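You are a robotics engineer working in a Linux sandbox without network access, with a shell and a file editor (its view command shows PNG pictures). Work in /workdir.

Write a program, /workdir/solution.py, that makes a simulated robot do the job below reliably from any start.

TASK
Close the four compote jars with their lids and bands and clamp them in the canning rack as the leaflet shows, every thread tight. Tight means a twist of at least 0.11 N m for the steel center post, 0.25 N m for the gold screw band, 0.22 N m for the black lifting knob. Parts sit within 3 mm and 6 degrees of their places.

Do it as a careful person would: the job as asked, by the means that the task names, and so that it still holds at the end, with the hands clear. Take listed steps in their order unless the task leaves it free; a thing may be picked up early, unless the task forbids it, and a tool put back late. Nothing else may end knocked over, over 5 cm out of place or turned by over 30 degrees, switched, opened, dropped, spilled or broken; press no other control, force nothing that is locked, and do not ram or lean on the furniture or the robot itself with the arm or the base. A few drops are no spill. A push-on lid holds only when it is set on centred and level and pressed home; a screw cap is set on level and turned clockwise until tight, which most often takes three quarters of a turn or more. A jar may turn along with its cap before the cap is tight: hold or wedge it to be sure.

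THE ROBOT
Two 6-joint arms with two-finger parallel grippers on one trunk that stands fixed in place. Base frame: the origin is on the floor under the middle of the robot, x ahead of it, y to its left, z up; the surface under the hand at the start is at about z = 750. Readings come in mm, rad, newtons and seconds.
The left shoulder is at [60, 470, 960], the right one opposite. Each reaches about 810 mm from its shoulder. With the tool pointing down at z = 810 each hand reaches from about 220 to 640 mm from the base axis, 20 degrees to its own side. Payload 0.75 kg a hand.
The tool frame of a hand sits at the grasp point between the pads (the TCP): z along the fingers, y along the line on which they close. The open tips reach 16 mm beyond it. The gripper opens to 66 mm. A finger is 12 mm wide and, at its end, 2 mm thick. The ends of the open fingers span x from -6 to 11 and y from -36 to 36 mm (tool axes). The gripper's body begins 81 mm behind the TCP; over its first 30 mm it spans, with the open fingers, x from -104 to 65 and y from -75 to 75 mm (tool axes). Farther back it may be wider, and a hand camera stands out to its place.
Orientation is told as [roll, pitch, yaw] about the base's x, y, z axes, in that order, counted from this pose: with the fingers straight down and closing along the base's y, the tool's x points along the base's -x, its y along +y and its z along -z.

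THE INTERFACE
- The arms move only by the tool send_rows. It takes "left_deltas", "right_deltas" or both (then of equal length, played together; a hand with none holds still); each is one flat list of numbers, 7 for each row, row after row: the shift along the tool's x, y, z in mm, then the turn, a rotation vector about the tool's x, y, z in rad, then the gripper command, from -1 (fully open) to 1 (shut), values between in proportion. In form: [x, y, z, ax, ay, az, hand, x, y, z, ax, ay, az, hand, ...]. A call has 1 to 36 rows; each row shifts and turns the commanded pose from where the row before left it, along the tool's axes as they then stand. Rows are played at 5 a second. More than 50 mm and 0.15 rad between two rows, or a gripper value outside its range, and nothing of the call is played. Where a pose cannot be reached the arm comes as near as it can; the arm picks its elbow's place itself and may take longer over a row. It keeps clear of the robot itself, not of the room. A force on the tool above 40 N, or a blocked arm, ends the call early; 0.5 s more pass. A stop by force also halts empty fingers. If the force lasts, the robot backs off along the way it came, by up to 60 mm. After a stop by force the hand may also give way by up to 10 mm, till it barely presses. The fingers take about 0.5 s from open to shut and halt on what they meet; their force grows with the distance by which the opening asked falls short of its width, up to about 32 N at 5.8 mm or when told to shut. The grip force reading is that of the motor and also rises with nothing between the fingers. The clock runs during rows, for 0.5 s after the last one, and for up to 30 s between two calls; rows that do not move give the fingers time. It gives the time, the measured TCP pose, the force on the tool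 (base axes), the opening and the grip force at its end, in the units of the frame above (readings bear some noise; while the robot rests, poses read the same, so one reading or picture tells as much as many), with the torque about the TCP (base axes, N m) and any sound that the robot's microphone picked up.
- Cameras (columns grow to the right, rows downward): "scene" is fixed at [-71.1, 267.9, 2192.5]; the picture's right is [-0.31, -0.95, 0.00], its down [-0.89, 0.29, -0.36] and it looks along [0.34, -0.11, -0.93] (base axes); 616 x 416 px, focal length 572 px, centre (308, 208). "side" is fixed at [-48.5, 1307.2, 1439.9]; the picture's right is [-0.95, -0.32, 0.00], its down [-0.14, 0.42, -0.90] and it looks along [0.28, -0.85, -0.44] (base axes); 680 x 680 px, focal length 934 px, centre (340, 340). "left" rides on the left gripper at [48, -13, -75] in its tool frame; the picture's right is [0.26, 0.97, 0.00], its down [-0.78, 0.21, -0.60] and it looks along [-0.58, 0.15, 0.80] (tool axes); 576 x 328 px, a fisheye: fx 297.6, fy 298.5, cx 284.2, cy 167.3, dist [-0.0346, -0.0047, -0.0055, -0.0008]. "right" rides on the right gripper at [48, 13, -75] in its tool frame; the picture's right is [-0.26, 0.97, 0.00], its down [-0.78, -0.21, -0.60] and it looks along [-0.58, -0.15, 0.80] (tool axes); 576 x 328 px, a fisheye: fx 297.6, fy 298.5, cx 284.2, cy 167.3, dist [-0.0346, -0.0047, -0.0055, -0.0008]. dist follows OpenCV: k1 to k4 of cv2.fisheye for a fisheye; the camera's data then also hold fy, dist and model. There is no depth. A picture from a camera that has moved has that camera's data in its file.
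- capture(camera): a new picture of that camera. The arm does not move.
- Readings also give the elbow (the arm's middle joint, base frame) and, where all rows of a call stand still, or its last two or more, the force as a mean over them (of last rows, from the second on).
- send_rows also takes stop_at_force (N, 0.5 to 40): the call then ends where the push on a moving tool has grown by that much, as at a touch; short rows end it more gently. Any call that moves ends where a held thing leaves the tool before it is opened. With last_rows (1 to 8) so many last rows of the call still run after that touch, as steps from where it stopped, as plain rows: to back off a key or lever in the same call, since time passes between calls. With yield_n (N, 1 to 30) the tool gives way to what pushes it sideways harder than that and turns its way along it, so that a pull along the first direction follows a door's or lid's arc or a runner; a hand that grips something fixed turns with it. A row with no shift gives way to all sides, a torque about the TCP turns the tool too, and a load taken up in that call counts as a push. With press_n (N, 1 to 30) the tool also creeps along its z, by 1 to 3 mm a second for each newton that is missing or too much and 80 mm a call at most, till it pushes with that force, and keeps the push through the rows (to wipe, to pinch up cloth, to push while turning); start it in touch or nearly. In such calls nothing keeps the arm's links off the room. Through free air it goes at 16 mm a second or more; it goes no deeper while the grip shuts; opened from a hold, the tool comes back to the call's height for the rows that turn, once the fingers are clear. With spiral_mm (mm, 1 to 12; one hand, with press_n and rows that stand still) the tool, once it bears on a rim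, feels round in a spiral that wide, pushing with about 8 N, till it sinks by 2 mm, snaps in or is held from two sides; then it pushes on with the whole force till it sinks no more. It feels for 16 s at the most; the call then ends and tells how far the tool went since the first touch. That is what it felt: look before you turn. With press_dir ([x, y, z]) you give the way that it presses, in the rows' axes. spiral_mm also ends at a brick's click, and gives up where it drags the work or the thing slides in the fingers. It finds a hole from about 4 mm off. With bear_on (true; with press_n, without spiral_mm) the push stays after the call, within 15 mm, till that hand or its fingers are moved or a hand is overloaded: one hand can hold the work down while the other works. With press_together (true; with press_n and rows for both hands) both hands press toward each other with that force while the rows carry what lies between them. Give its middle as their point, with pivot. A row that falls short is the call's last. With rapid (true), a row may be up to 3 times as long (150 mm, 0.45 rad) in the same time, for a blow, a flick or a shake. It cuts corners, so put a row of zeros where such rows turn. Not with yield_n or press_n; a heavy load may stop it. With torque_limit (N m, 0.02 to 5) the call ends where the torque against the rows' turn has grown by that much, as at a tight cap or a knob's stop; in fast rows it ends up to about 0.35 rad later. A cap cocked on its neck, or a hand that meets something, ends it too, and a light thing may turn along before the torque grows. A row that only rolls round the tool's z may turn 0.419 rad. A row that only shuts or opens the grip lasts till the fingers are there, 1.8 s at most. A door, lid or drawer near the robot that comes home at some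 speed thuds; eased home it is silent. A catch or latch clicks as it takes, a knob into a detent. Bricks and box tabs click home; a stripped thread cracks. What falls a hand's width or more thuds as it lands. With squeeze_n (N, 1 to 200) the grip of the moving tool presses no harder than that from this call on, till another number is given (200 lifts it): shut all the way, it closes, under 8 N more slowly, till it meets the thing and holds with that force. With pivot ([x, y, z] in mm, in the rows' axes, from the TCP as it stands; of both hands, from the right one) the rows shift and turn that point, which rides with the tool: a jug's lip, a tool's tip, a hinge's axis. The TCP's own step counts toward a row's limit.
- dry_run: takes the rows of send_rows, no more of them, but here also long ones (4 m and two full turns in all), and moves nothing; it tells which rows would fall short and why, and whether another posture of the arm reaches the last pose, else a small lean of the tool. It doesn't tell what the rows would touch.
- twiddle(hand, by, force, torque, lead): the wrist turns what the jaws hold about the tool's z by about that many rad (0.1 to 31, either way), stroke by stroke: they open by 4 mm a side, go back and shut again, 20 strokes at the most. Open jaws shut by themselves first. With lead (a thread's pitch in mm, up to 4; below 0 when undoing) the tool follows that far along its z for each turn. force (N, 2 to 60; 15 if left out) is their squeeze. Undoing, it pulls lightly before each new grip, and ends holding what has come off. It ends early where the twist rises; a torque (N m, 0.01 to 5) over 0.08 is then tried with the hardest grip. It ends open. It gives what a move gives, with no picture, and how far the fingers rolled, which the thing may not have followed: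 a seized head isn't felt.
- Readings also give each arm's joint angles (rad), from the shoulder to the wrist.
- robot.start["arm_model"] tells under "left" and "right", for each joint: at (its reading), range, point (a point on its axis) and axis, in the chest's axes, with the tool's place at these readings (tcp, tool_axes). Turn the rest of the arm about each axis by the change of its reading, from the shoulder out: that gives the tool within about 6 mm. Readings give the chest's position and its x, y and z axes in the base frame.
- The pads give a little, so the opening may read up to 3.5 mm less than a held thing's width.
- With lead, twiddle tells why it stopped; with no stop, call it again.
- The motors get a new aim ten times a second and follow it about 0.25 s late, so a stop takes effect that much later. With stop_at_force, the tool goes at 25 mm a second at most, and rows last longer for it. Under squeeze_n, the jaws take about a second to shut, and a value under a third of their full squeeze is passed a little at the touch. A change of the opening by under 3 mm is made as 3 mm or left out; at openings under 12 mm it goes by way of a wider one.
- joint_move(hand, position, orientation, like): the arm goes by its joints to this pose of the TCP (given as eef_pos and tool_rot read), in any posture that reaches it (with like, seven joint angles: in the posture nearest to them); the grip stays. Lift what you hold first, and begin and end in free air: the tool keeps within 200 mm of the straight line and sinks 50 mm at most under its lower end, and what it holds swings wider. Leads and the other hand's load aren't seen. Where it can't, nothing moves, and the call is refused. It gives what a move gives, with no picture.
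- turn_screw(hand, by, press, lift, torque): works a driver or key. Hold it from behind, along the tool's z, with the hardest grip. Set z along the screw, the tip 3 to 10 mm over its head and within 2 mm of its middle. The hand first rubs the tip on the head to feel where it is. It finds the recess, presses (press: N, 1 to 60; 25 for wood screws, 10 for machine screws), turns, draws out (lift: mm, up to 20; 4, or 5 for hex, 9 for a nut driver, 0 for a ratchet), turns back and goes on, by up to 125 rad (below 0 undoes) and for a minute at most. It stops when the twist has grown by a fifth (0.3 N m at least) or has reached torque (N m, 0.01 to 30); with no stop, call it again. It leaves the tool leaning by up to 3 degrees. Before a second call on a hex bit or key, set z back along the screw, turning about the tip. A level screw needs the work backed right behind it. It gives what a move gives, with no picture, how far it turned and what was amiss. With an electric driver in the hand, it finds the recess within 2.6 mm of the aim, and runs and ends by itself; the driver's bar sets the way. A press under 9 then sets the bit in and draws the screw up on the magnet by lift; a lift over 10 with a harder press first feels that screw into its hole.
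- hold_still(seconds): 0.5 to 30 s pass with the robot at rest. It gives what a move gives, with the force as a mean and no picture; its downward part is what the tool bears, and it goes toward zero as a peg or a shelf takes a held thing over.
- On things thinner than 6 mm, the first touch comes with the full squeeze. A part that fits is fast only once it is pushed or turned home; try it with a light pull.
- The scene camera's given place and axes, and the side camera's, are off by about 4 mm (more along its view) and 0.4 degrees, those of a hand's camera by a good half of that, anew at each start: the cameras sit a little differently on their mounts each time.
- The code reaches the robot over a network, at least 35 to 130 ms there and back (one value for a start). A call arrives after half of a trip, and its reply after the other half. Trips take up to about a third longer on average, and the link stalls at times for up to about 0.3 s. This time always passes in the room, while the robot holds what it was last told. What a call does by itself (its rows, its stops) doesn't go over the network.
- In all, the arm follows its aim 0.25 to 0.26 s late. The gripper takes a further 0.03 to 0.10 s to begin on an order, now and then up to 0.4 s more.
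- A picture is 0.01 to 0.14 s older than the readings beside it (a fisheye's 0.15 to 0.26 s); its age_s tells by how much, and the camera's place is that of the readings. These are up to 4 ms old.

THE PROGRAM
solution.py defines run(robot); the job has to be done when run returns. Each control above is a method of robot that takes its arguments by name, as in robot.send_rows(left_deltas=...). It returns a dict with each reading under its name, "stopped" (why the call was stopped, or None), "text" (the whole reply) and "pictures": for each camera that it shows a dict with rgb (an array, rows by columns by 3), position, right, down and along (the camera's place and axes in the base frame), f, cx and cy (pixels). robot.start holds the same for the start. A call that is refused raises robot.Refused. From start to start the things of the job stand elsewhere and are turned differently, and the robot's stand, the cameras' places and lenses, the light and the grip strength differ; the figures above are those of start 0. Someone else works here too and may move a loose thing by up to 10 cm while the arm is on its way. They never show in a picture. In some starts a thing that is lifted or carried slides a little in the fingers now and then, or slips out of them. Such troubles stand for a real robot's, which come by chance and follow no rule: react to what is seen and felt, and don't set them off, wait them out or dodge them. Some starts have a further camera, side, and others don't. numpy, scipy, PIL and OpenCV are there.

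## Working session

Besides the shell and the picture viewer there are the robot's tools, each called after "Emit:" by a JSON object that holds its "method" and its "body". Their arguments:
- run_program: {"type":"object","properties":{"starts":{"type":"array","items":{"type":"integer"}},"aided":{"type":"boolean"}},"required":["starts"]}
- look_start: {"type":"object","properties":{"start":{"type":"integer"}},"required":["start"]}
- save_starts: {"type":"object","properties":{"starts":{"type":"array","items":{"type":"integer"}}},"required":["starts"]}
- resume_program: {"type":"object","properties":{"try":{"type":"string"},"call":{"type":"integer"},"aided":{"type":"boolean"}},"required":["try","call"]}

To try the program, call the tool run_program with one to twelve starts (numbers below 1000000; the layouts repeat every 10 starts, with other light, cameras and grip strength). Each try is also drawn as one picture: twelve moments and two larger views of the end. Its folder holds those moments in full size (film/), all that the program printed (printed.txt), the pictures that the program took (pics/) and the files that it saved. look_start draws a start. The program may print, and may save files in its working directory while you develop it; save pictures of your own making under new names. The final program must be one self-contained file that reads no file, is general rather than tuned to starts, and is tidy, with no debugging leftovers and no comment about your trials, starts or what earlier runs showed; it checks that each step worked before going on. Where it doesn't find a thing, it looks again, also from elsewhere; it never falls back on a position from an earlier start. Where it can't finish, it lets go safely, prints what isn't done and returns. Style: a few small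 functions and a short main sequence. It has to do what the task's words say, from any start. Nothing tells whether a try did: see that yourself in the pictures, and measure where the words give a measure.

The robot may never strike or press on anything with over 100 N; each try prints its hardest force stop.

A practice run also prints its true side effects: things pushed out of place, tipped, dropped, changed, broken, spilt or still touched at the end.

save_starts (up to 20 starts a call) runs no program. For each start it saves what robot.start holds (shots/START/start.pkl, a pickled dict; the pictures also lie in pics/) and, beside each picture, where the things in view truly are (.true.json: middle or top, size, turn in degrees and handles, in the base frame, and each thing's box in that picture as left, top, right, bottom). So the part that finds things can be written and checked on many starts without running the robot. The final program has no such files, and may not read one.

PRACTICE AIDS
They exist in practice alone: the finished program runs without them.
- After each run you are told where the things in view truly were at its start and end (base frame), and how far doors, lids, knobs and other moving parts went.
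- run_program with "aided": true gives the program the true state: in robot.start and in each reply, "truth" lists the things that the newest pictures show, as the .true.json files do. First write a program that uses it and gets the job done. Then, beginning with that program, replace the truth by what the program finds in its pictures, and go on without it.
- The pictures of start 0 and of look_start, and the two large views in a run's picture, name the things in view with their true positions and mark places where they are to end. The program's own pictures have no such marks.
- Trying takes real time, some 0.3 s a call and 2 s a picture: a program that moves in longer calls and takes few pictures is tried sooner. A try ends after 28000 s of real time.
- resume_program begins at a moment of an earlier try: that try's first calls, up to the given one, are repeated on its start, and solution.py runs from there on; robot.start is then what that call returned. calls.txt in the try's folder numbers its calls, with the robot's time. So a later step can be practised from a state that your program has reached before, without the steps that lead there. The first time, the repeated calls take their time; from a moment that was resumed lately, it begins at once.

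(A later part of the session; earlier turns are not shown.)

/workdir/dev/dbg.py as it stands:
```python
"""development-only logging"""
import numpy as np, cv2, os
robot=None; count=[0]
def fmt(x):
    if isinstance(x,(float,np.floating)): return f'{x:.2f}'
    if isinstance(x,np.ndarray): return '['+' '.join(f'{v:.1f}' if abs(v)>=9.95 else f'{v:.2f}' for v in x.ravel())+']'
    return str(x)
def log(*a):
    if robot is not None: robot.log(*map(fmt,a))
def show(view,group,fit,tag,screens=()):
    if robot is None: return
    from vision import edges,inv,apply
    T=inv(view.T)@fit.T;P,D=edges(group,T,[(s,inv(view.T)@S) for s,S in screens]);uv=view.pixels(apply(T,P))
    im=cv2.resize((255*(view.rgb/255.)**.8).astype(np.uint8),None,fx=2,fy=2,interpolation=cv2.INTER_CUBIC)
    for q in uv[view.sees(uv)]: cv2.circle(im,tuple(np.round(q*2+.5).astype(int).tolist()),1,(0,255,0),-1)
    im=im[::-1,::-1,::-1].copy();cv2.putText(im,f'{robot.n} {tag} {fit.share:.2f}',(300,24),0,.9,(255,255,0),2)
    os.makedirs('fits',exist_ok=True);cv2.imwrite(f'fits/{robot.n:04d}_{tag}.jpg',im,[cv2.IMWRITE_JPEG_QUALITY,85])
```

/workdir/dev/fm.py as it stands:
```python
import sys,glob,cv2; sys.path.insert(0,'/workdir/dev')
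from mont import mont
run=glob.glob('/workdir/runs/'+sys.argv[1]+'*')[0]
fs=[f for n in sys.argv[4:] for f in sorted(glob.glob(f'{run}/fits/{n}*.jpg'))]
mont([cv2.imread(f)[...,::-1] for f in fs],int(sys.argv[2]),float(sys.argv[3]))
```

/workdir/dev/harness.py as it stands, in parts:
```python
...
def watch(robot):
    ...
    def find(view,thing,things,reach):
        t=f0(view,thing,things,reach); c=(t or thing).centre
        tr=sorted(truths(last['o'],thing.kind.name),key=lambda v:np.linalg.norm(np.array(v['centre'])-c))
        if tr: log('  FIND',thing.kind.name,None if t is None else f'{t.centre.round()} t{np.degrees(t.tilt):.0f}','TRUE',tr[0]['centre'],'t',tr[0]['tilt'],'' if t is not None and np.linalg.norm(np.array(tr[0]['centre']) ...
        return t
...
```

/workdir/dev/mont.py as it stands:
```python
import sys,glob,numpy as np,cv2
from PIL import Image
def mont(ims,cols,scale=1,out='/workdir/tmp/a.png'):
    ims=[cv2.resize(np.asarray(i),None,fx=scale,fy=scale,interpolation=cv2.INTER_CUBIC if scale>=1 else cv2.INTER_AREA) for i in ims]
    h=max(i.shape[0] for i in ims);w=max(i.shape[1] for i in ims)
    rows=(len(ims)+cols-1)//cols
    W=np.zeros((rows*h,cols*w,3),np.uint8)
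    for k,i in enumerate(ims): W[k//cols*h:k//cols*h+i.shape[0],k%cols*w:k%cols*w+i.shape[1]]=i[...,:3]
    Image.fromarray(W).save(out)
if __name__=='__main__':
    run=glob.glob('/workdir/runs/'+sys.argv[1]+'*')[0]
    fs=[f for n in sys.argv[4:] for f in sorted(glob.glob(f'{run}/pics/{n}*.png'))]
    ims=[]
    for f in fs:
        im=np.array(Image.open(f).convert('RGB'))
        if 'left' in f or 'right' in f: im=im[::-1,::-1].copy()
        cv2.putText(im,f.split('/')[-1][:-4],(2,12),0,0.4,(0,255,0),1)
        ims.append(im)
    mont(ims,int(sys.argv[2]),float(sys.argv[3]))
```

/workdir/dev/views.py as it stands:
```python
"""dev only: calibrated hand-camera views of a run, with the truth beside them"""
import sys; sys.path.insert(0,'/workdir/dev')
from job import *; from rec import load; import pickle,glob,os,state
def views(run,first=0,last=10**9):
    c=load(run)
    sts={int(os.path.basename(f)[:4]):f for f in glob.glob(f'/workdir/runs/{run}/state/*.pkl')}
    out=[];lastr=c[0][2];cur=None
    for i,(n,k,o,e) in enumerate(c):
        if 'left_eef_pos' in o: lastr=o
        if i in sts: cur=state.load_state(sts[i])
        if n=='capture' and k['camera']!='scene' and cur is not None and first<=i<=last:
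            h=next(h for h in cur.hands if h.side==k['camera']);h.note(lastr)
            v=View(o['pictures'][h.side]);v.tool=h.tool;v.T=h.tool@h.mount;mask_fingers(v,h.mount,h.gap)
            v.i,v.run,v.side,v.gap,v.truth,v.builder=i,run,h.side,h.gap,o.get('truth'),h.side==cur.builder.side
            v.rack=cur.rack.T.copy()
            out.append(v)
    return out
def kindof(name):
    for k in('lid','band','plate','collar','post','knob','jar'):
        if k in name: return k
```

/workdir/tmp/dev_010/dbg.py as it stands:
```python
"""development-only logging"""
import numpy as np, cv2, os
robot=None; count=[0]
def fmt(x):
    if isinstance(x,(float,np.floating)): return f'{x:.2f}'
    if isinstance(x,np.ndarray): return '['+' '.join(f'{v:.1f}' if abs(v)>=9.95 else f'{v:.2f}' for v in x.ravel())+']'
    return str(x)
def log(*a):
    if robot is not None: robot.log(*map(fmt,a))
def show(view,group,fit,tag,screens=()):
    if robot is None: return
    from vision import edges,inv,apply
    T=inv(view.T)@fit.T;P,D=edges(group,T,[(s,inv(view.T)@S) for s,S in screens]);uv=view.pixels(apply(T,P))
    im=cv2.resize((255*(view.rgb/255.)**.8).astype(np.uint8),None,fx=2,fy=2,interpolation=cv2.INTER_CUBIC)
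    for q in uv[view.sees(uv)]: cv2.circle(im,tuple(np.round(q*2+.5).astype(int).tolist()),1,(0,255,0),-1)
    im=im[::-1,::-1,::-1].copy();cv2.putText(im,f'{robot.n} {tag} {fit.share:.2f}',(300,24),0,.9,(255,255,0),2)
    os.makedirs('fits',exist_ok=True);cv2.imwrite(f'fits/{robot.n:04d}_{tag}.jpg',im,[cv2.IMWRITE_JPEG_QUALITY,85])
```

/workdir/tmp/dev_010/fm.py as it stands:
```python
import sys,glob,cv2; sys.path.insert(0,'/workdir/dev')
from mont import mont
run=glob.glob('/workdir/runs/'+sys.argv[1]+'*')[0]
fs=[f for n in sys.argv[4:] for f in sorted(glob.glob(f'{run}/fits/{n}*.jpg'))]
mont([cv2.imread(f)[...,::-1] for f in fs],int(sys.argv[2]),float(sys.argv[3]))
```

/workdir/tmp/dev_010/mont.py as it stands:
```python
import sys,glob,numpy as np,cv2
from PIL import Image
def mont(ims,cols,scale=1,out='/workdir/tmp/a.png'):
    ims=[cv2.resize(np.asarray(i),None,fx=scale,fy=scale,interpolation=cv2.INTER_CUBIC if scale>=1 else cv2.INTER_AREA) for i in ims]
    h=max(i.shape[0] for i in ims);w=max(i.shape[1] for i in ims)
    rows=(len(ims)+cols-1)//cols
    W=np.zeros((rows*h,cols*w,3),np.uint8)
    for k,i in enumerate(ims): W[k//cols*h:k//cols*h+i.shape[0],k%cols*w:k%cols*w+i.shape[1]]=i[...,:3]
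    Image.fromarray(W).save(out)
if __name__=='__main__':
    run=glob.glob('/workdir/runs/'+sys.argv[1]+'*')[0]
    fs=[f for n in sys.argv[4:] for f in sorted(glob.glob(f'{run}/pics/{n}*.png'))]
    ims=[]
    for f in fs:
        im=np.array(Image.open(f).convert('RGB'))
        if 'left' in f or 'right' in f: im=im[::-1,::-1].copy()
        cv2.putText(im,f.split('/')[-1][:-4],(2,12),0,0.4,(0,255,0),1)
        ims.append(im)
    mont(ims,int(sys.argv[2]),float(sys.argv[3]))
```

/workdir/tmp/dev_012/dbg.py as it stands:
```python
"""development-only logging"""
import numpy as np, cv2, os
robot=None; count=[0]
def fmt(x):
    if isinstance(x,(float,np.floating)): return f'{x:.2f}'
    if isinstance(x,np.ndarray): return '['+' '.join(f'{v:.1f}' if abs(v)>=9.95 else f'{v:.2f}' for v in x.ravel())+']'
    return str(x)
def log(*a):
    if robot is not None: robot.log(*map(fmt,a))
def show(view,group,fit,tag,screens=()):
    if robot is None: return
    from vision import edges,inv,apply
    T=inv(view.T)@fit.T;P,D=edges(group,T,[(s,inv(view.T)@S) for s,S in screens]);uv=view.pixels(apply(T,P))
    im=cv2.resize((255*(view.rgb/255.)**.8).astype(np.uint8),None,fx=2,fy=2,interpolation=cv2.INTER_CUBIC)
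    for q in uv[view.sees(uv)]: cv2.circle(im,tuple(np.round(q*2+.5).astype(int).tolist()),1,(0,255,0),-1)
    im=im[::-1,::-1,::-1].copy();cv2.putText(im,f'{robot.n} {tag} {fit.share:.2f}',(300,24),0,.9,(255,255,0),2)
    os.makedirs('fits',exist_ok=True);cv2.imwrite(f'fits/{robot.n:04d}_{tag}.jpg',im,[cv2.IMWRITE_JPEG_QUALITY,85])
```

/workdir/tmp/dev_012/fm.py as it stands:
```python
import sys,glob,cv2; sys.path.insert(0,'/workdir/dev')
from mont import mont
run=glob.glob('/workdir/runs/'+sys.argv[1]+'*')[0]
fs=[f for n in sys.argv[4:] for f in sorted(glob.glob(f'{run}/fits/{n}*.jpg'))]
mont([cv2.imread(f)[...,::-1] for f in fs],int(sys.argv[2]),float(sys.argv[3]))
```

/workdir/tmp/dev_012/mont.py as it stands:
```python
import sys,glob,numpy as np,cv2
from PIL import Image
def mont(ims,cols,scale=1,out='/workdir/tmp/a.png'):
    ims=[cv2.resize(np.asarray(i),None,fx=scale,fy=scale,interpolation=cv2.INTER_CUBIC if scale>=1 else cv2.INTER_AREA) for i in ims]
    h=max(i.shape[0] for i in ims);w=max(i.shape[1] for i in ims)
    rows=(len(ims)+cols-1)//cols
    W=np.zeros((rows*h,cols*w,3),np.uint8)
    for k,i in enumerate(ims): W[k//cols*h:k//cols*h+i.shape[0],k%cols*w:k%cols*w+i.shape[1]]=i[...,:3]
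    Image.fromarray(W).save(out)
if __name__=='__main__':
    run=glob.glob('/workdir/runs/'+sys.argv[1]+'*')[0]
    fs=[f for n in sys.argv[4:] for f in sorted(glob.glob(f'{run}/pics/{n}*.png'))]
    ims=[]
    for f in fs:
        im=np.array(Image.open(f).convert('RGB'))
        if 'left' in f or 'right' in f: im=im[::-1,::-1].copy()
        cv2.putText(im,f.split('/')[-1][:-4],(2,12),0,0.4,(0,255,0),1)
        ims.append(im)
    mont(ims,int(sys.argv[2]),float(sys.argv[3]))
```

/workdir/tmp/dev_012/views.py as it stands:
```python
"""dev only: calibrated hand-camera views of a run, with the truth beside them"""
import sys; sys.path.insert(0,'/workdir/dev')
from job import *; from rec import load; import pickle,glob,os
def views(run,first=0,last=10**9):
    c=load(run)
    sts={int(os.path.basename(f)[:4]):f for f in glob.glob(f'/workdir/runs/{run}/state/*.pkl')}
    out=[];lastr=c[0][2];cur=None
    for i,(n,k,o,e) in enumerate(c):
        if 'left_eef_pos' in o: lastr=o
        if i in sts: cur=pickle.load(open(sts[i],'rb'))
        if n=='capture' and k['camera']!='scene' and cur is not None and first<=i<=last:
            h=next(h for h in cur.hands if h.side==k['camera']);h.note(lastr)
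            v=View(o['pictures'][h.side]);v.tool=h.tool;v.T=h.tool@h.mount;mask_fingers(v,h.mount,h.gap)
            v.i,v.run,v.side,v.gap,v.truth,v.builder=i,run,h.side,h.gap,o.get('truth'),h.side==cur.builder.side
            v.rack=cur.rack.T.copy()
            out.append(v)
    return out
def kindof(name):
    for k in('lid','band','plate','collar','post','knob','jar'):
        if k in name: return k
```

Emit:
{"method": "run_program", "body": {"starts": [60,63,67,68], "aided": true}}

```text
start 60: the program ran to its end; ended at 1170 s after 605 calls; force stops 1, the hardest at 40 N; side effects: none; picture: runs/015_start60/film.png
truly, at the start (base frame, mm): apple compote jar middle [665.0, 163.0, 775.0], turned -96.0 degrees; glass jar lid middle [439.0, -73.0, 769.0], turned 128.0 degrees; blueberry compote jar middle [374.0, 544.0, 793.0], turned -70.0 degrees; glass jar lid middle [260.0, 181.0, 765.0], turned -81.0 degrees; apple compote jar middle [414.0, 300.0, 793.0], turned 28.0 degrees; glass jar lid middle [284.0, -42.0, 769.0], turned 140.0 degrees; blueberry compote jar middle [326.0, 285.0, 793.0], turned 56.0 degrees; glass jar lid middle [284.0, -254.0, 769.0], turned 4.0 degrees; hold-down plate middle [570.0, 380.0, 769.0], turned 67.0 degrees; red collar middle [279.0, 16.0, 768.0], turned 108.0 degrees; steel center post middle [328.0, 70.0, 810.0], turned -90.0 degrees; gold screw band middle [511.0, -141.0, 772.0], turned 88.0 degrees; gold screw band middle [542.0, -250.0, 772.0], turned -64.0 degrees; gold screw band middle [364.0, -15.0, 772.0], turned -99.0 degrees; gold screw band middle [341.0, -180.0, 772.0], turned 64.0 degrees; black lifting knob middle [572.0, -124.0, 774.0], turned 73.0 degrees
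truly, at the end (base frame, mm): apple compote jar middle [465.0, 81.0, 798.0], turned -89.0 degrees; glass jar lid middle [439.0, -73.0, 769.0], turned 128.0 degrees; blueberry compote jar middle [516.0, 136.0, 798.0], turned -59.0 degrees; glass jar lid middle [515.0, 136.0, 830.0], turned -24.0 degrees; apple compote jar middle [462.0, 186.0, 798.0], turned 91.0 degrees; glass jar lid middle [470.0, 140.0, 798.0], turned -126.0 degrees; blueberry compote jar middle [409.0, 133.0, 798.0], turned -178.0 degrees; glass jar lid middle [284.0, -254.0, 769.0], turned 4.0 degrees; hold-down plate middle [570.0, 380.0, 769.0], turned 67.0 degrees; red collar middle [279.0, 16.0, 768.0], turned 108.0 degrees; steel center post middle [428.0, 85.0, 792.0], turned -27.0 degrees; gold screw band middle [511.0, -141.0, 772.0], turned 88.0 degrees; gold screw band middle [542.0, -250.0, 772.0], turned -64.0 degrees; gold screw band middle [364.0, -15.0, 772.0], turned -99.0 degrees; gold screw band middle [341.0, -180.0, 772.0], turned 64.0 degrees; black lifting knob middle [572.0, -124.0, 774.0], turned 73.0 degrees
gave up post
  return _methods._mean(a, axis=axis, dtype=dtype,
  ret = ret.dtype.type(ret / rcount)
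/workdir/dev/hand.py:140: RuntimeWarning: invalid value encountered in arccos
  q, slant = self.inverse(T), np.arccos(-T[:3, 2] @ R[:, 2])
gave up lid
gave up lid
gave up lid

start 63: the program ran to its end; ended at 2099 s after 1522 calls; force stops 0; side effects: none; picture: runs/015_start63/film.png
truly, at the start (base frame, mm): apple compote jar middle [481.0, 287.0, 793.0], turned 119.0 degrees; glass jar lid middle [270.0, 73.0, 769.0], turned 132.0 degrees; blueberry compote jar middle [322.0, 252.0, 793.0], turned 99.0 degrees; glass jar lid middle [381.0, -39.0, 769.0], turned -1.0 degrees; apple compote jar middle [371.0, 517.0, 793.0], turned -88.0 degrees; glass jar lid middle [331.0, -150.0, 769.0], turned 95.0 degrees; blueberry compote jar middle [655.0, 251.0, 781.0], turned 97.0 degrees; glass jar lid middle [342.0, -269.0, 769.0], turned 108.0 degrees; hold-down plate middle [549.0, 453.0, 769.0], turned -57.0 degrees; red collar middle [258.0, 136.0, 762.0], turned 63.0 degrees; steel center post middle [328.0, 70.0, 810.0], turned -90.0 degrees; gold screw band middle [272.0, -4.0, 772.0], turned -96.0 degrees; gold screw band middle [457.0, -48.0, 772.0], turned -122.0 degrees; gold screw band middle [417.0, -134.0, 772.0], turned 107.0 degrees; gold screw band middle [519.0, -271.0, 772.0], turned 15.0 degrees; black lifting knob middle [582.0, -154.0, 774.0], turned -62.0 degrees
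truly, at the end (base frame, mm): apple compote jar middle [468.0, 78.0, 798.0], turned 90.0 degrees; glass jar lid middle [366.0, 228.0, 769.0], turned -77.0 degrees; blueberry compote jar middle [521.0, 130.0, 798.0], turned 0.0 degrees; glass jar lid middle [380.0, -40.0, 769.0], turned 1.0 degrees; apple compote jar middle [468.0, 183.0, 798.0], turned 150.0 degrees; glass jar lid middle [331.0, -150.0, 769.0], turned 95.0 degrees; blueberry compote jar middle [415.0, 130.0, 798.0], turned 119.0 degrees; glass jar lid middle [342.0, -269.0, 769.0], turned 108.0 degrees; hold-down plate middle [549.0, 453.0, 769.0], turned -57.0 degrees; red collar middle [258.0, 136.0, 762.0], turned 65.0 degrees; steel center post middle [468.0, 130.0, 830.0], turned 13.0 degrees; gold screw band middle [272.0, -4.0, 772.0], turned -96.0 degrees; gold screw band middle [457.0, -48.0, 772.0], turned -122.0 degrees; gold screw band middle [417.0, -134.0, 772.0], turned 107.0 degrees; gold screw band middle [519.0, -271.0, 772.0], turned 15.0 degrees; black lifting knob middle [582.0, -154.0, 774.0], turned -62.0 degrees
/workdir/dev/hand.py:140: RuntimeWarning: invalid value encountered in arccos
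  q, slant = self.inverse(T), np.arccos(-T[:3, 2] @ R[:, 2])
gave up lid
gave up lid
gave up lid
gave up lid

start 67: the program ran to its end; ended at 2099 s after 1338 calls; force stops 1, the hardest at 47 N; side effects: none; picture: runs/015_start67/film.png
truly, at the start (base frame, mm): apple compote jar middle [319.0, -196.0, 793.0], turned -178.0 degrees; glass jar lid middle [440.0, 12.0, 769.0], turned 124.0 degrees; blueberry compote jar middle [410.0, 129.0, 793.0], turned -113.0 degrees; glass jar lid middle [360.0, -94.0, 769.0], turned 159.0 degrees; apple compote jar middle [320.0, 143.0, 793.0], turned -37.0 degrees; glass jar lid middle [536.0, -492.0, 769.0], turned 4.0 degrees; blueberry compote jar middle [492.0, 220.0, 793.0], turned -157.0 degrees; glass jar lid middle [350.0, -505.0, 769.0], turned 108.0 degrees; hold-down plate middle [651.0, 171.0, 769.0], turned -54.0 degrees; red collar middle [525.0, -347.0, 768.0], turned 13.0 degrees; steel center post middle [378.0, -180.0, 810.0], turned -90.0 degrees; gold screw band middle [508.0, -279.0, 772.0], turned 163.0 degrees; gold screw band middle [313.0, -312.0, 771.0], turned -89.0 degrees; gold screw band middle [592.0, -428.0, 772.0], turned -88.0 degrees; gold screw band middle [466.0, -458.0, 772.0], turned -176.0 degrees; black lifting knob middle [580.0, -331.0, 774.0], turned 60.0 degrees
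truly, at the end (base frame, mm): apple compote jar middle [491.0, -114.0, 802.0], turned 113.0 degrees; glass jar lid middle [440.0, 12.0, 769.0], turned 124.0 degrees; blueberry compote jar middle [538.0, -170.0, 798.0], turned -57.0 degrees; glass jar lid middle [350.0, -122.0, 769.0], turned 163.0 degrees; apple compote jar middle [487.0, -227.0, 798.0], turned -28.0 degrees; glass jar lid middle [351.0, -13.0, 769.0], turned -139.0 degrees; blueberry compote jar middle [388.0, -280.0, 787.0], turned 145.0 degrees; glass jar lid middle [538.0, -170.0, 830.0], turned 21.0 degrees; hold-down plate middle [651.0, 171.0, 769.0], turned -54.0 degrees; red collar middle [525.0, -347.0, 768.0], turned 13.0 degrees; steel center post middle [485.0, -173.0, 830.0], turned 93.0 degrees; gold screw band middle [454.0, -331.0, 772.0], turned 164.0 degrees; gold screw band middle [311.0, -312.0, 771.0], turned -88.0 degrees; gold screw band middle [592.0, -428.0, 772.0], turned -88.0 degrees; gold screw band middle [466.0, -458.0, 772.0], turned -176.0 degrees; black lifting knob middle [580.0, -331.0, 774.0], turned 60.0 degrees
/workdir/dev/hand.py:140: RuntimeWarning: invalid value encountered in arccos
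  q, slant = self.inverse(T), np.arccos(-T[:3, 2] @ R[:, 2])
gave up lid
gave up lid
gave up lid

start 68: the program ran to its end; ended at 1668 s after 1029 calls; force stops 0; side effects: none; picture: runs/015_start68/film.png
truly, at the start (base frame, mm): apple compote jar middle [653.0, 405.0, 793.0], turned -156.0 degrees; glass jar lid middle [312.0, -198.0, 766.0], turned -98.0 degrees; blueberry compote jar middle [526.0, 528.0, 793.0], turned -6.0 degrees; glass jar lid middle [595.0, -86.0, 769.0], turned -179.0 degrees; apple compote jar middle [347.0, 202.0, 793.0], turned 36.0 degrees; glass jar lid middle [626.0, 35.0, 769.0], turned -156.0 degrees; blueberry compote jar middle [367.0, 391.0, 793.0], turned -142.0 degrees; glass jar lid middle [325.0, -107.0, 769.0], turned -164.0 degrees; hold-down plate middle [381.0, 598.0, 769.0], turned 87.0 degrees; red collar middle [466.0, 332.0, 768.0], turned -144.0 degrees; steel center post middle [378.0, 120.0, 810.0], turned -90.0 degrees; gold screw band middle [470.0, 10.0, 772.0], turned 9.0 degrees; gold screw band middle [338.0, 50.0, 772.0], turned 96.0 degrees; gold screw band middle [414.0, -138.0, 772.0], turned 82.0 degrees; gold screw band middle [516.0, -200.0, 772.0], turned 104.0 degrees; black lifting knob middle [588.0, -178.0, 774.0], turned -61.0 degrees
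truly, at the end (base frame, mm): apple compote jar middle [496.0, 136.0, 798.0], turned -86.0 degrees; glass jar lid middle [310.0, -217.0, 772.0], turned -85.0 degrees; blueberry compote jar middle [546.0, 192.0, 798.0], turned -176.0 degrees; glass jar lid middle [367.0, -69.0, 769.0], turned 93.0 degrees; apple compote jar middle [490.0, 241.0, 798.0], turned 34.0 degrees; glass jar lid middle [490.0, 241.0, 830.0], turned -72.0 degrees; blueberry compote jar middle [440.0, 185.0, 798.0], turned 63.0 degrees; glass jar lid middle [547.0, 191.0, 830.0], turned -78.0 degrees; hold-down plate middle [381.0, 598.0, 769.0], turned 87.0 degrees; red collar middle [466.0, 332.0, 768.0], turned -144.0 degrees; steel center post middle [493.0, 188.0, 830.0], turned 94.0 degrees; gold screw band middle [470.0, 10.0, 772.0], turned 9.0 degrees; gold screw band middle [338.0, 50.0, 772.0], turned 96.0 degrees; gold screw band middle [414.0, -138.0, 772.0], turned 82.0 degrees; gold screw band middle [516.0, -200.0, 772.0], turned 104.0 degrees; black lifting knob middle [588.0, -178.0, 774.0], turned -61.0 degrees
/workdir/dev/hand.py:140: RuntimeWarning: invalid value encountered in arccos
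  q, slant = self.inverse(T), np.arccos(-T[:3, 2] @ R[:, 2])
gave up lid
gave up lid
```

```bash
cd /workdir; cat > dev/sm.sh <<'E'
#!/bin/bash
# summary of a run's log: dev/sm.sh 015_start60 [first last]
awk -v a=${2:-0} -v b=${3:-99999} '{n=substr($1,2)+0} n>=a&&n<=b' /workdir/runs/$1/log.txt | grep 'DROP\|FIND\|!!!\|GAVE\|move aside\|=== \|\] lost\|Error\|File' | sed 's/  */ /g;s/\. / /g;s/\.\]/]/g' | cut -c1-${W:-150}
E
chmod +x dev/sm.sh; dev/sm.sh 015_start60 | head -70
```

```text
[27] === fit post t=65
[30] FIND post [335 71 809] t0 TRUE [328.0, 70.0, 810.0] t 0 WRONG
[43] DROP post 18 19 [464.5 128.3 801.4]
[45] !!! the post has slipped out
[51] lost post [465.2 127.8 850.0] [340 70 810]0.53 [465 128 821]0.00 [437 106 821]0.50 [421 74 821]0.40 [459 132 821]0.18 [441 -86 810]0.11
[53] FIND post [459 92 733] t121 TRUE [425.0, 86.0, 791.0] t 90 WRONG
[53] !!! there is no way to move the post
[58] lost post [459.3 92.0 732.8] [338 70 810]0.56 [459 92 821]0.00 [429 84 821]0.52 [443 116 821]0.48 [409 56 821]0.22 [441 -86 810]0.11
[60] FIND post None TRUE [425.0, 86.0, 791.0] t 90 WRONG
[62] FIND post [374 15 810] t0 TRUE [425.0, 86.0, 791.0] t 90 WRONG
[62] === fit post t=145
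[66] FIND post None TRUE [425.0, 86.0, 791.0] t 90 WRONG
[68] FIND post [453 -84 811] t3 TRUE [425.0, 86.0, 791.0] t 90 WRONG
[68] move aside post right 0 [452.7 -84.4 811.1] to [368.9 48.7 762.0] tilt 3.10 new 0.00 tool [-0.00 0.00 -1.00]
[70] !!! the post has moved
[73] === fit post t=178
[77] FIND post None TRUE [425.0, 86.0, 791.0] t 90 WRONG
[79] FIND post [388 -49 809] t23 TRUE [425.0, 86.0, 791.0] t 90 WRONG
[79] move aside post right 0 [387.5 -48.9 809.4] to [368.9 48.5 762.0] tilt 23.33 new 0.00 tool [0.00 0.00 -1.00]
[81] !!! the post has moved
[84] GAVE UP a step failed again and again
[84] === fit jar t=215
[89] FIND jar [331 286 793] t0 TRUE [326.0, 285.0, 793.0] t 0 
[98] DROP jar 15 20 [489.3 164.0 801.6]
[100] !!! the jar has slipped out
[106] lost jar [489.7 163.3 832.7] [492 165 804]0.99 [490 163 804]0.00 [327 279 793]0.44 [440 163 804]0.12 [274 283 793]0.10 [ 240 -108 793]0.27
[108] FIND jar [489 164 813] t0 TRUE [482.0, 162.0, 813.0] t 0 WRONG
[108] move aside jar left 0 [488.9 163.6 812.9] to [363.4 223.6 762.0] tilt 0.31 new 0.00 tool [0.00 0.00 -1.00]
[123] FIND jar [364 222 793] t0 TRUE [359.0, 221.0, 793.0] t 0 
[123] === fit jar t=305
[127] FIND jar [376 544 794] t0 TRUE [374.0, 544.0, 793.0] t 0 
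[162] === fit jar t=379
[166] FIND jar [364 222 793] t0 TRUE [358.0, 221.0, 793.0] t 0 
[180] DROP jar 9 11 [414.4 138.3 799.8]
[182] !!! the jar has slipped out
[188] lost jar [411.7 133.2 835.5] [413 133 826]1.00 [412 133 826]0.00 [361 216 793]0.65 [446 93 826]0.27 [307 218 793]0.14 [ 240 -108 793]0.27
[190] FIND jar [423 130 804] t20 TRUE [416.0, 129.0, 805.0] t 20 WRONG
[190] move aside jar left 0 [422.9 129.5 803.5] to [351.3 223.5 762.0] tilt 19.69 new 0.00 tool [0.00 0.00 -1.00]
[216] FIND jar [352 222 792] t1 TRUE [346.0, 222.0, 793.0] t 0 
[216] === fit jar t=514
[220] FIND jar [352 222 793] t0 TRUE [346.0, 222.0, 793.0] t 0 
[245] === fit jar t=578
[249] FIND jar [418 301 794] t0 TRUE [414.0, 300.0, 793.0] t 0 
[262] DROP jar 8 12 [461.3 218.8 803.3]
[264] !!! the jar has slipped out
[270] lost jar [462.4 218.2 835.3] [447 248 826]0.85 [462 218 826]0.00 [424 297 793]0.66 [370 295 793]0.25 [479 299 793]0.25 [457 268 793]0.33
[272] FIND jar [457 270 788] t89 TRUE [453.0, 268.0, 787.0] t 90 
[272] move aside jar left 0 [457.4 269.8 787.8] to [459.4 283.5 762.0] tilt 89.37 new 0.00 tool [0.04 -0.50 -0.87]
[291] FIND jar [459 282 794] t0 TRUE [454.0, 281.0, 793.0] t 0 
[291] === fit jar t=701
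[295] FIND jar [459 282 794] t0 TRUE [454.0, 281.0, 793.0] t 0 
[321] === fit jar t=761
[325] FIND jar [673 166 775] t90 TRUE [665.0, 163.0, 775.0] t 90 WRONG
[325] move aside jar left 6 [672.9 165.9 775.4] to [484.1 311.7 787.1] tilt 89.85 new 89.85 tool [0.33 -0.50 -0.80]
[344] DROP jar 13 26 [573.4 231.2 888.7]
[346] !!! the jar has slipped out
[352] lost jar [595.2 212.2 887.5] [639 167 793]0.66 [595 212 793]0.00 [503 265 826]0.65 [692 165 793]0.28 [470 225 826]0.24 [503 270 793]0.34
[354] FIND jar None TRUE [516.0, 135.0, 798.0] t 0 WRONG
[356] FIND jar None TRUE [516.0, 135.0, 798.0] t 0 WRONG
[358] FIND jar [530 138 791] t8 TRUE [516.0, 135.0, 798.0] t 0 WRONG
[358] move aside jar left 0 [529.8 138.4 791.5] to [471.3 283.5 762.0] tilt 8.09 new 0.00 tool [0.13 0.14 -0.98]
[360] !!! the jar has moved
[365] lost jar [529.8 138.4 791.5] [491 254 826]0.60 [530 138 826]0.00 [637 165 793]0.55 [690 163 793]0.24 [532 299 793]0.21 [505 270 793]0.34
[367] FIND jar [506 275 788] t90 TRUE [501.0, 274.0, 787.0] t 90 
[367] move aside jar left 0 [506.4 275.2 787.5] to [471.3 283.5 762.0] tilt 90.27 new 0.00 tool [0.35 -0.36 -0.87]
[386] FIND jar [472 279 794] t1 TRUE [467.0, 278.0, 793.0] t 0 
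[386] === fit jar t=921
[390] FIND jar [472 279 794] t0 TRUE [467.0, 278.0, 793.0] t 0 
[424] === fit lid t=1021
[428] FIND lid [264 181 762] t20 TRUE [259.0, 181.0, 765.0] t 34 WRONG
```

```bash
cd /workdir; sed -i "s/np.linalg.norm(np.array(tr\[0\]\['centre'\])-c)<7/np.linalg.norm(np.array(tr[0]['centre'])-c)<13/" dev/harness.py; dev/sm.sh 015_start60 424 | head -40; echo; dev/sm.sh 015_start63 0 900| grep -v '=== fit\|slipped' | head -75
```

```text
[424] === fit lid t=1021
[428] FIND lid [264 181 762] t20 TRUE [259.0, 181.0, 765.0] t 34 WRONG
[428] move aside lid left 0 [264.5 180.6 762.4] to [368.6 228.7 762.0] tilt 20.22 new 0.00 tool [0.00 0.00 -1.00]
[430] !!! the lid has moved
[433] === fit lid t=1042
[438] FIND lid [264 181 763] t22 TRUE [259.0, 181.0, 765.0] t 34 WRONG
[438] move aside lid left 0 [264.3 180.8 763.2] to [368.4 228.2 762.0] tilt 21.74 new 0.00 tool [0.00 0.00 -1.00]
[440] !!! the lid has moved
[443] === fit lid t=1059
[448] FIND lid [264 181 763] t25 TRUE [259.0, 181.0, 765.0] t 34 
[448] move aside lid left 0 [264.4 180.6 763.3] to [368.4 228.2 762.0] tilt 25.16 new 0.00 tool [0.00 0.00 -1.00]
[450] !!! the lid has moved
[453] === fit lid t=1077
[458] FIND lid [264 180 763] t25 TRUE [259.0, 181.0, 765.0] t 34 
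[458] move aside lid left 0 [264.3 180.4 763.3] to [368.3 228.5 762.0] tilt 25.49 new 0.00 tool [0.00 0.00 -1.00]
[466] !!! the fingers missed the lid
[469] GAVE UP a step failed again and again
[469] === fit lid t=1108
[474] FIND lid [261 180 762] t24 TRUE [254.0, 179.0, 763.0] t 26 
[474] move aside lid left 0 [260.9 179.6 762.5] to [368.4 228.5 762.0] tilt 23.53 new 0.00 tool [0.00 0.00 -1.00]
[482] DROP lid 6 11 [305.1 193.2 784.1]
[484] !!! the lid has slipped out
[490] lost lid [303.6 192.1 791.1] [310 194 769]1.00 [304 192 769]0.00 [262 182 769]0.55 [296 150 769]0.01 [224 156 769]0.01 [308 194 769]0.62
[492] FIND lid [308 193 769] t0 TRUE [302.0, 192.0, 769.0] t 0 
[492] === fit lid t=1144
[496] FIND lid [309 193 768] t0 TRUE [302.0, 192.0, 769.0] t 0 
[520] === fit lid t=1191
[525] FIND lid [293 -42 768] t0 TRUE [284.0, -42.0, 769.0] t 0 WRONG
[537] DROP lid 17 19 [455.3 158.5 847.2]
[539] !!! the lid has slipped out
[545] lost lid [455.4 158.4 854.6] [471 143 813]0.91 [455 158 813]0.00 [294 -41 769]0.35 [513 129 813]0.08 [280 3 769]0.02 [228 621 769]0.10
[547] FIND lid [477 142 798] t153 TRUE [470.0, 140.0, 798.0] t 153 
[547] !!! there is no way to move the lid
[552] lost lid [476.5 141.6 797.5] [474 139 813]0.96 [477 142 813]0.00 [294 -41 769]0.35 [449 176 813]0.04 [519 141 813]0.03 [228 621 769]0.10
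[554] FIND lid [477 141 796] t153 TRUE [470.0, 140.0, 798.0] t 153 WRONG
[554] !!! there is no way to move the lid
[559] lost lid [477.2 141.2 795.5] [474 139 813]0.96 [477 141 813]0.00 [294 -41 769]0.35 [449 176 813]0.04 [519 141 813]0.03 [228 621 769]0.11
[561] FIND lid [477 141 796] t153 TRUE [470.0, 140.0, 798.0] t 153 WRONG
[561] !!! there is no way to move the lid
[564] GAVE UP a step failed again and again

[30] FIND post [324 70 813] t1 TRUE [328.0, 70.0, 810.0] t 0 
[44] DROP post 19 19 [462.8 128.7 806.8]
[52] lost post [463.7 128.7 855.1] [465 131 821]0.95 [464 129 821]0.00 [336 64 810]0.55 [304 76 810]0.43 [497 119 821]0.12 [379 -48 810]0.11
[54] FIND post [464 130 834] t0 TRUE [468.0, 130.0, 833.0] t 0 
[111] FIND jar [365 516 794] t0 TRUE [371.0, 517.0, 793.0] t 0 
[118] DROP jar 19 24 [468.8 245.1 838.0]
[126] lost jar [469.8 243.9 870.5] [446 244 837]0.98 [470 244 837]0.00 [396 229 837]0.45 [354 501 793]0.33 [479 204 837]0.32 [468 236 793]0.29
[128] FIND jar [459 218 792] t90 TRUE [468.0, 226.0, 804.0] t 70 WRONG
[128] move aside jar left 0 [459.2 217.9 791.6] to [390.7 318.7 762.0] tilt 89.86 new 0.00 tool [0.10 0.49 -0.87]
[130] !!! the jar has moved
[136] lost jar [459.2 217.9 791.6] [442 229 837]0.97 [459 218 837]0.00 [393 244 837]0.40 [354 501 793]0.30 [443 282 793]0.27 [468 236 793]0.29
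[138] FIND jar [463 227 805] t70 TRUE [468.0, 226.0, 804.0] t 70 
[138] move aside jar left 0 [462.7 226.8 804.6] to [390.7 318.7 762.0] tilt 70.44 new 0.00 tool [0.03 0.13 -0.99]
[157] FIND jar [394 323 793] t0 TRUE [400.0, 323.0, 793.0] t 0 
[161] FIND jar [317 252 792] t0 TRUE [322.0, 252.0, 793.0] t 0 
[196] FIND jar [395 323 793] t1 TRUE [400.0, 323.0, 793.0] t 0 
[204] DROP jar 10 14 [448.8 221.2 832.8]
[212] lost jar [450.2 220.6 864.3] [433 233 837]0.96 [450 221 837]0.00 [396 321 793]0.65 [404 266 793]0.45 [342 325 793]0.29 [447 242 793]0.34
[214] FIND jar [446 241 801] t40 TRUE [452.0, 241.0, 801.0] t 40 
[214] move aside jar left 0 [446.4 241.3 800.6] to [379.4 247.2 762.0] tilt 39.57 new 0.00 tool [0.31 -0.05 -0.95]
[233] FIND jar [379 245 793] t1 TRUE [384.0, 245.0, 793.0] t 0 
[237] FIND jar [379 245 794] t1 TRUE [384.0, 245.0, 793.0] t 0 
[275] FIND jar [476 289 793] t0 TRUE [481.0, 288.0, 793.0] t 0 
[288] DROP jar 17 25 [476.7 122.9 890.3]
[296] lost jar [477.3 122.8 922.9] [517 141 837]0.77 [477 123 837]0.00 [465 282 793]0.53 [465 147 837]0.46 [569 143 837]0.20 [611 29 793]0.19
[298] FIND jar [560 136 791] t89 TRUE [521.0, 130.0, 798.0] t 0 WRONG
[298] move aside jar left 6 [560.4 136.0 790.6] to [498.1 242.4 789.7] tilt 88.78 new 88.78 tool [0.11 -0.07 -0.99]
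[300] !!! the jar has moved
[305] lost jar [560.4 136.0 790.6] [617 204 793]0.65 [560 136 837]0.00 [475 286 793]0.51 [621 258 793]0.41 [667 226 793]0.27 [633 209 793]0.35
[307] FIND jar [651 211 776] t90 TRUE [649.0, 201.0, 775.0] t 90 WRONG
[307] !!! there is no way to move the jar
[312] lost jar [651.3 211.1 775.8] [619 206 793]0.84 [651 211 793]0.00 [641 256 793]0.60 [479 290 793]0.48 [673 212 793]0.32 [633 209 793]0.35
[314] FIND jar [645 201 776] t91 TRUE [649.0, 201.0, 775.0] t 90 
[314] move aside jar left 5 [645.5 201.5 775.8] to [516.2 283.3 770.2] tilt 90.64 new 26.34 tool [0.29 -0.03 -0.96]
[336] FIND jar [522 296 793] t0 TRUE [527.0, 295.0, 793.0] t 0 
[340] FIND jar [522 295 793] t0 TRUE [527.0, 295.0, 793.0] t 0 
[362] FIND jar [662 260 781] t0 TRUE [665.0, 259.0, 781.0] t 0 
[362] move aside jar left 0 [661.7 259.5 781.3] to [510.0 270.8 762.0] tilt 0.20 new 0.00 tool [0.32 -0.21 -0.92]
[379] DROP jar 10 12 [540.6 268.6 782.8]
[387] lost jar [540.1 267.4 815.3] [532 272 793]0.99 [540 267 793]0.00 [627 264 793]0.62 [479 274 793]0.31 [680 260 793]0.26 [529 268 793]0.38
[389] FIND jar [539 269 794] t0 TRUE [544.0, 268.0, 793.0] t 0 
[393] FIND jar [540 269 793] t0 TRUE [544.0, 268.0, 793.0] t 0 
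[440] FIND lid [267 73 768] t0 TRUE [270.0, 73.0, 769.0] t 0 
[455] DROP lid 12 20 [419.1 95.9 873.0]
[463] lost lid [419.6 95.5 881.2] [405 -7 769]0.62 [420 95 813]0.00 [272 73 769]0.52 [226 75 769]0.18 [443 -33 769]0.05 [410 -9 769]0.38
[466] FIND lid [410 -8 769] t180 TRUE [413.0, -8.0, 769.0] t 180 
[466] move aside lid left 2 [410.1 -8.09 769.3] to [360.0 227.9 776.0] tilt 179.86 new 179.86 tool [-0.00 -0.00 -1.00]
[482] FIND lid [361 227 769] t180 TRUE [366.0, 227.0, 769.0] t 180 
[482] move aside lid left 2 [361.3 227.0 769.2] to [360.0 227.9 776.0] tilt 179.90 new 179.90 tool [-0.00 -0.00 -1.00]
[499] FIND lid [362 226 769] t180 TRUE [367.0, 226.0, 769.0] t 180 
[499] move aside lid left 2 [361.8 226.5 769.5] to [360.0 227.9 776.0] tilt 179.90 new 179.90 tool [-0.00 -0.00 -1.00]
[519] FIND lid [362 228 770] t180 TRUE [367.0, 228.0, 769.0] t 180 
[519] move aside lid left 2 [361.6 228.2 769.8] to [360.0 227.9 776.1] tilt 179.79 new 179.79 tool [-0.00 -0.00 -1.00]
[534] FIND lid [360 228 769] t180 TRUE [365.0, 228.0, 769.0] t 180 
[534] move aside lid left 2 [359.7 228.4 769.3] to [360.0 227.9 776.1] tilt 179.86 new 179.86 tool [-0.00 -0.00 -1.00]
[549] FIND lid [361 227 769] t180 TRUE [366.0, 226.0, 769.0] t 180 
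[549] !!! the lid does not stand up
[554] lost lid [361.1 226.7 769.2] [357 226 769]0.86 [361 227 769]0.00 [270 73 769]0.46 [224 75 769]0.16 [394 127 813]0.04 [364 226 769]0.34
[556] FIND lid [361 227 769] t180 TRUE [366.0, 226.0, 769.0] t 180 
[556] move aside lid left 2 [361.2 226.6 769.1] to [360.0 227.9 776.0] tilt 179.90 new 179.90 tool [-0.00 -0.00 -1.00]
[574] FIND lid [361 227 769] t180 TRUE [366.0, 227.0, 769.0] t 180 
[574] move aside lid left 2 [361.0 227.2 769.3] to [360.0 227.9 776.0] tilt 179.89 new 179.89 tool [-0.00 -0.00 -1.00]
[590] FIND lid [359 228 769] t180 TRUE [365.0, 227.0, 769.0] t 180 
[590] move aside lid left 2 [359.4 227.5 769.3] to [360.0 227.9 776.1] tilt 179.85 new 179.85 tool [-0.00 -0.00 -1.00]
[605] FIND lid [359 228 769] t180 TRUE [364.0, 228.0, 769.0] t 180 
[605] move aside lid left 2 [358.9 228.1 769.2] to [360.0 227.9 776.0] tilt 179.89 new 179.89 tool [-0.00 -0.00 -1.00]
[624] FIND lid [362 228 770] t180 TRUE [367.0, 227.0, 769.0] t 180 
[624] move aside lid left 2 [361.8 227.7 769.6] to [360.0 227.9 776.0] tilt 179.88 new 179.88 tool [-0.00 -0.00 -1.00]
[643] FIND lid [361 228 769] t180 TRUE [366.0, 227.0, 769.0] t 180 
[643] !!! the lid does not stand up
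[648] lost lid [361.1 228.0 769.2] [357 228 769]0.86 [361 228 769]0.00 [270 73 769]0.46 [224 75 769]0.16 [230 802 769]0.06 [364 228 769]0.34
[650] FIND lid [361 228 769] t180 TRUE [366.0, 227.0, 769.0] t 180 
[650] move aside lid left 2 [361.2 227.9 769.1] to [360.0 227.9 776.1] tilt 179.86 new 179.86 tool [-0.00 -0.00 -1.00]
[669] FIND lid [360 228 769] t180 TRUE [365.0, 228.0, 769.0] t 180 
[669] move aside lid left 2 [360.2 228.0 769.4] to [360.0 227.9 776.0] tilt 179.86 new 179.86 tool [-0.00 -0.00 -1.00]
```

```bash
cd /workdir; W=125 dev/sm.sh 015_start67 | grep -v '=== fit\|slipped\|\] lost\|t[01] TRUE.* t 0 $' | head -50; echo; W=125 dev/sm.sh 015_start68 | grep -v '=== fit\|slipped\|\] lost\|t[01] TRUE.* t 0 $' | head -36
```

```text
[29] move aside band right 0 [509.1 -282.3 773.5] to [454.6 -333.9 762.0] tilt 0.41 new 0.00 tool [0.00 -0.00 -1.00]
[67] FIND post [ 380 -181 811] t2 TRUE [378.0, -180.0, 810.0] t 0 
[75] DROP post 14 27 [424.1 -176.3 804.2]
[85] move aside post right 0 [424.0 -174.5 820.3] to [414.1 -278.2 762.0] tilt 0.26 new 0.00 tool [0.00 -0.00 -1.00]
[174] DROP jar 16 18 [481.4 -125.4 837.1]
[190] move aside jar left 0 [323.5 141.5 793.9] to [360.7 4.21 762.0] tilt 0.39 new 0.00 tool [-0.00 -0.00 -1.00]
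[198] DROP jar 8 11 [350.3 56.4 781.2]
[215] move aside jar right 0 [351.8 55.3 792.0] to [360.3 -7.85 762.0] tilt 0.37 new 0.00 tool [0.08 0.10 -0.99]
[264] move aside jar left 0 [413.2 127.0 794.1] to [360.3 3.96 762.0] tilt 0.19 new 0.00 tool [-0.00 -0.00 -1.00]
[271] DROP jar 7 10 [383.9 51.5 783.2]
[285] move aside jar left 0 [383.4 52.7 794.0] to [360.3 4.14 762.0] tilt 0.15 new 0.00 tool [-0.00 -0.00 -1.00]
[332] move aside jar left 0 [495.5 217.6 793.9] to [360.3 4.14 762.0] tilt 0.30 new 0.00 tool [0.00 0.00 -1.00]
[339] DROP jar 11 17 [427.2 82.0 784.3]
[353] move aside jar left 0 [427.6 82.2 793.9] to [360.4 4.14 762.0] tilt 0.10 new 0.00 tool [-0.00 -0.00 -1.00]
[416] DROP lid 19 24 [520.1 -275.4 839.4]
[426] FIND lid [ 519 -274 776] t25 TRUE [518.0, -271.0, 775.0] t 25 
[426] move aside lid right 0 [518.9 -274.0 776.4] to [413.2 -410.9 762.0] tilt 24.64 new 0.00 tool [0.00 0.00 -1.00]
[485] DROP lid 12 12 [484.5 -129.9 846.8]
[495] FIND lid [ 492 -139 835] t16 TRUE [490.0, -136.0, 835.0] t 17 
[495] move aside lid right 0 [492.1 -138.8 835.2] to [413.4 -62.9 762.0] tilt 16.20 new 0.00 tool [0.00 0.00 -1.00]
[556] !!! the lid has slid in the fingers
[630] !!! the lid has slid in the fingers
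[766] !!! the lid has slid in the fingers
[776] GAVE UP a step failed again and again
[793] DROP lid 7 12 [450.5 -92.3 843.4]
[803] FIND lid [449 -89 780] t49 TRUE [447.0, -86.0, 779.0] t 49 
[803] move aside lid right 0 [449.2 -88.6 779.6] to [413.4 -62.9 762.0] tilt 48.97 new 0.00 tool [0.00 0.00 -1.00]
[870] !!! the lid has slid in the fingers
[961] !!! the lid has slid in the fingers
[1026] !!! the lid has slid in the fingers
[1036] GAVE UP a step failed again and again
[1047] DROP lid 8 12 [433.3 -118.2 843.0]
[1057] FIND lid [ 419 -108 779] t45 TRUE [416.0, -106.0, 779.0] t 48 
[1057] move aside lid right 0 [419.0 -108.4 779.2] to [413.4 -62.9 762.0] tilt 44.70 new 0.00 tool [0.00 0.00 -1.00]
[1186] !!! the lid has slid in the fingers
[1310] !!! the lid has slid in the fingers
[1324] FIND lid [ 430 -180 828] t173 TRUE [538.0, -170.0, 830.0] t 0 WRONG
[1324] move aside lid right 2 [430.1 -179.5 828.2] to [390.2 -278.3 778.4] tilt 173.05 new 173.05 tool [0.00 0.00 -1.00]
[1333] !!! the arm was stopped on its way
[1337] GAVE UP a step failed again and again
[1338] === done t=2964

[26] !!! the rack was not found
[85] DROP post 15 19 [467.8 167.3 804.9]
[95] move aside post left 0 [469.6 168.4 827.2] to [432.3 74.1 762.0] tilt 1.08 new 0.00 tool [-0.00 -0.00 -1.00]
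[180] !!! the jar has moved
[194] DROP jar 27 28 [538.3 192.5 816.7]
[205] FIND jar [555 193 801] t64 TRUE [558.0, 193.0, 803.0] t 63 
[205] move aside jar left 0 [554.6 193.0 801.2] to [558.4 320.7 762.0] tilt 63.65 new 0.00 tool [-0.00 -0.00 -1.00]
[268] DROP jar 11 26 [554.7 399.4 804.1]
[326] DROP jar 21 21 [439.7 184.7 804.1]
[350] DROP jar 24 24 [494.1 132.1 801.6]
[366] FIND lid [ 318 -109 766] t0 TRUE [325.0, -107.0, 769.0] t 0 WRONG
[366] move aside lid right 0 [317.8 -108.6 766.0] to [363.1 -9.70 762.0] tilt 0.39 new 0.00 tool [-0.00 0.00 -1.00]
[373] DROP lid 4 9 [328.0 -86.0 780.4]
[383] FIND lid [329 -85 767] t0 TRUE [336.0, -83.0, 769.0] t 0 WRONG
[387] FIND lid [329 -85 766] t0 TRUE [336.0, -83.0, 769.0] t 0 WRONG
[387] move aside lid right 0 [328.9 -84.9 766.4] to [394.5 13.7 762.0] tilt 0.27 new 0.00 tool [-0.00 0.00 -1.00]
[417] !!! the lid has slid in the fingers
[469] move aside lid left 0 [623.3 36.0 768.6] to [411.1 74.3 762.0] tilt 0.25 new 0.00 tool [0.68 -0.18 -0.71]
[477] DROP lid 17 18 [421.2 66.7 783.8]
[513] FIND lid [ 301 -198 762] t19 TRUE [312.0, -198.0, 766.0] t 42 WRONG
[513] move aside lid right 0 [301.3 -198.4 761.8] to [363.1 -9.70 762.0] tilt 18.75 new 0.00 tool [0.00 0.00 -1.00]
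[531] !!! the fingers missed the lid
[539] move aside lid right 0 [591.4 -87.4 768.1] to [363.1 -9.70 762.0] tilt 0.69 new 0.00 tool [0.33 0.19 -0.92]
[547] DROP lid 11 16 [441.5 -26.3 798.8]
[557] FIND lid [422 -54 767] t180 TRUE [428.0, -52.0, 769.0] t 180 
[557] move aside lid right 2 [422.4 -54.1 767.1] to [351.1 -69.7 776.0] tilt 179.85 new 179.85 tool [0.00 -0.00 -1.00]
[577] FIND lid [352 -67 768] t180 TRUE [359.0, -66.0, 769.0] t 180 WRONG
[577] move aside lid right 2 [351.9 -67.4 767.6] to [351.1 -69.7 776.1] tilt 179.65 new 179.65 tool [-0.00 0.00 -1.00]
[595] FIND lid [351 -68 768] t180 TRUE [358.0, -66.0, 769.0] t 180 WRONG
[595] move aside lid right 2 [350.8 -68.1 767.7] to [351.1 -69.7 776.1] tilt 179.79 new 179.79 tool [-0.00 0.00 -1.00]
[610] FIND lid [352 -69 767] t180 TRUE [359.0, -68.0, 769.0] t 180 WRONG
[610] move aside lid right 2 [351.8 -69.0 767.5] to [351.1 -69.7 776.1] tilt 179.68 new 179.68 tool [-0.00 0.00 -1.00]
[624] FIND lid [353 -66 768] t180 TRUE [359.0, -65.0, 769.0] t 180 
[624] move aside lid right 2 [352.7 -66.4 767.7] to [351.1 -69.7 776.1] tilt 179.81 new 179.81 tool [-0.00 0.00 -1.00]
[639] FIND lid [352 -68 768] t180 TRUE [359.0, -66.0, 769.0] t 180 WRONG
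[639] !!! the lid does not stand up
```

```bash
cd /workdir; python3 dev/fm.py 015_start60 3 0.5 0053_post 0060 0062 0428 0430 0460 0354_jar 0358_jar 0547_lid; grep -n '^\[\(53\|60\|62\|428\|430\|460\|466\|354\|358\)\]' runs/015_start60/log.txt | cut -c1-170 | grep -v travel
```

```text
34:[53]   upright post [403.3 91.0 761.6] 0.09 9
35:[53]   tilted [470.5 131.5 757.6] [-0.23 -0.82 -0.52] 0.42 58
36:[53]   FIND post [459.  92. 733.] t121 TRUE [425.0, 86.0, 791.0] t 90 WRONG
37:[53]   print there is no way to move the post: trying again
38:[53] !!! there is no way to move the post
42:[60]   upright post [408.7 90.6 750.7] 0.08 10
43:[60]   tilted [414.5 54.8 762.5] [-0.34 0.86 0.37] 0.21 30
44:[60]   FIND post None TRUE [425.0, 86.0, 791.0] t 90 WRONG
46:[62]   upright post [373.5 15.1 762.0] 0.38 41
47:[62]   tilted [389.8 129.6 754.3] [-0.15 -0.66 0.74] 0.35 50
48:[62]   FIND post [374.  15. 810.] t0 TRUE [425.0, 86.0, 791.0] t 90 WRONG
49:[62] === fit post t=145
307:[354]   upright jar [699.1 118.9 761.9] 0.11 22
308:[354]   tilted [647.7 96.5 778.5] [0.78 0.04 0.62] 0.31 32
309:[354]   FIND jar None TRUE [516.0, 135.0, 798.0] t 0 WRONG
315:[358]   upright jar [584.2 158.5 761.3] 0.23 28
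316:[358]   tilted [528.5 142.6 760.8] [0.04 -0.13 0.99] 0.45 25
317:[358]   FIND jar [530. 138. 791.] t8 TRUE [516.0, 135.0, 798.0] t 0 WRONG
318:[358]   yellow nan
319:[358] move aside jar left 0 [529.8 138.4 791.5] to [471.3 283.5 762.0] tilt 8.09 new 0.00 tool [0.13 0.14 -0.98]
378:[428]   upright lid [265.7 181.1 747.2] 0.54 43
379:[428]   tilted [265.9 181.0 765.3] [0.00 -0.00 -1.00] 0.40 62
380:[428]   tilted [264.2 178.2 755.9] [0.04 0.34 0.94] 0.80 64
381:[428]   FIND lid [264. 181. 762.] t20 TRUE [259.0, 181.0, 765.0] t 34 WRONG
382:[428] move aside lid left 0 [264.5 180.6 762.4] to [368.6 228.7 762.0] tilt 20.22 new 0.00 tool [0.00 0.00 -1.00]
384:[430]   again [-1.90 -2.30 0.77] 0.38 28
385:[430]   print the lid has moved: trying again
386:[430] !!! the lid has moved
423:[460]   again [-1.96 -0.96 0.11] 0.47 38
426:[466]   gripped False 18.60 [-5.01 -2.49 28.9] [-0.60 0.70 9.50]
427:[466]   print the fingers missed the lid: trying again
428:[466] !!! the fingers missed the lid
```

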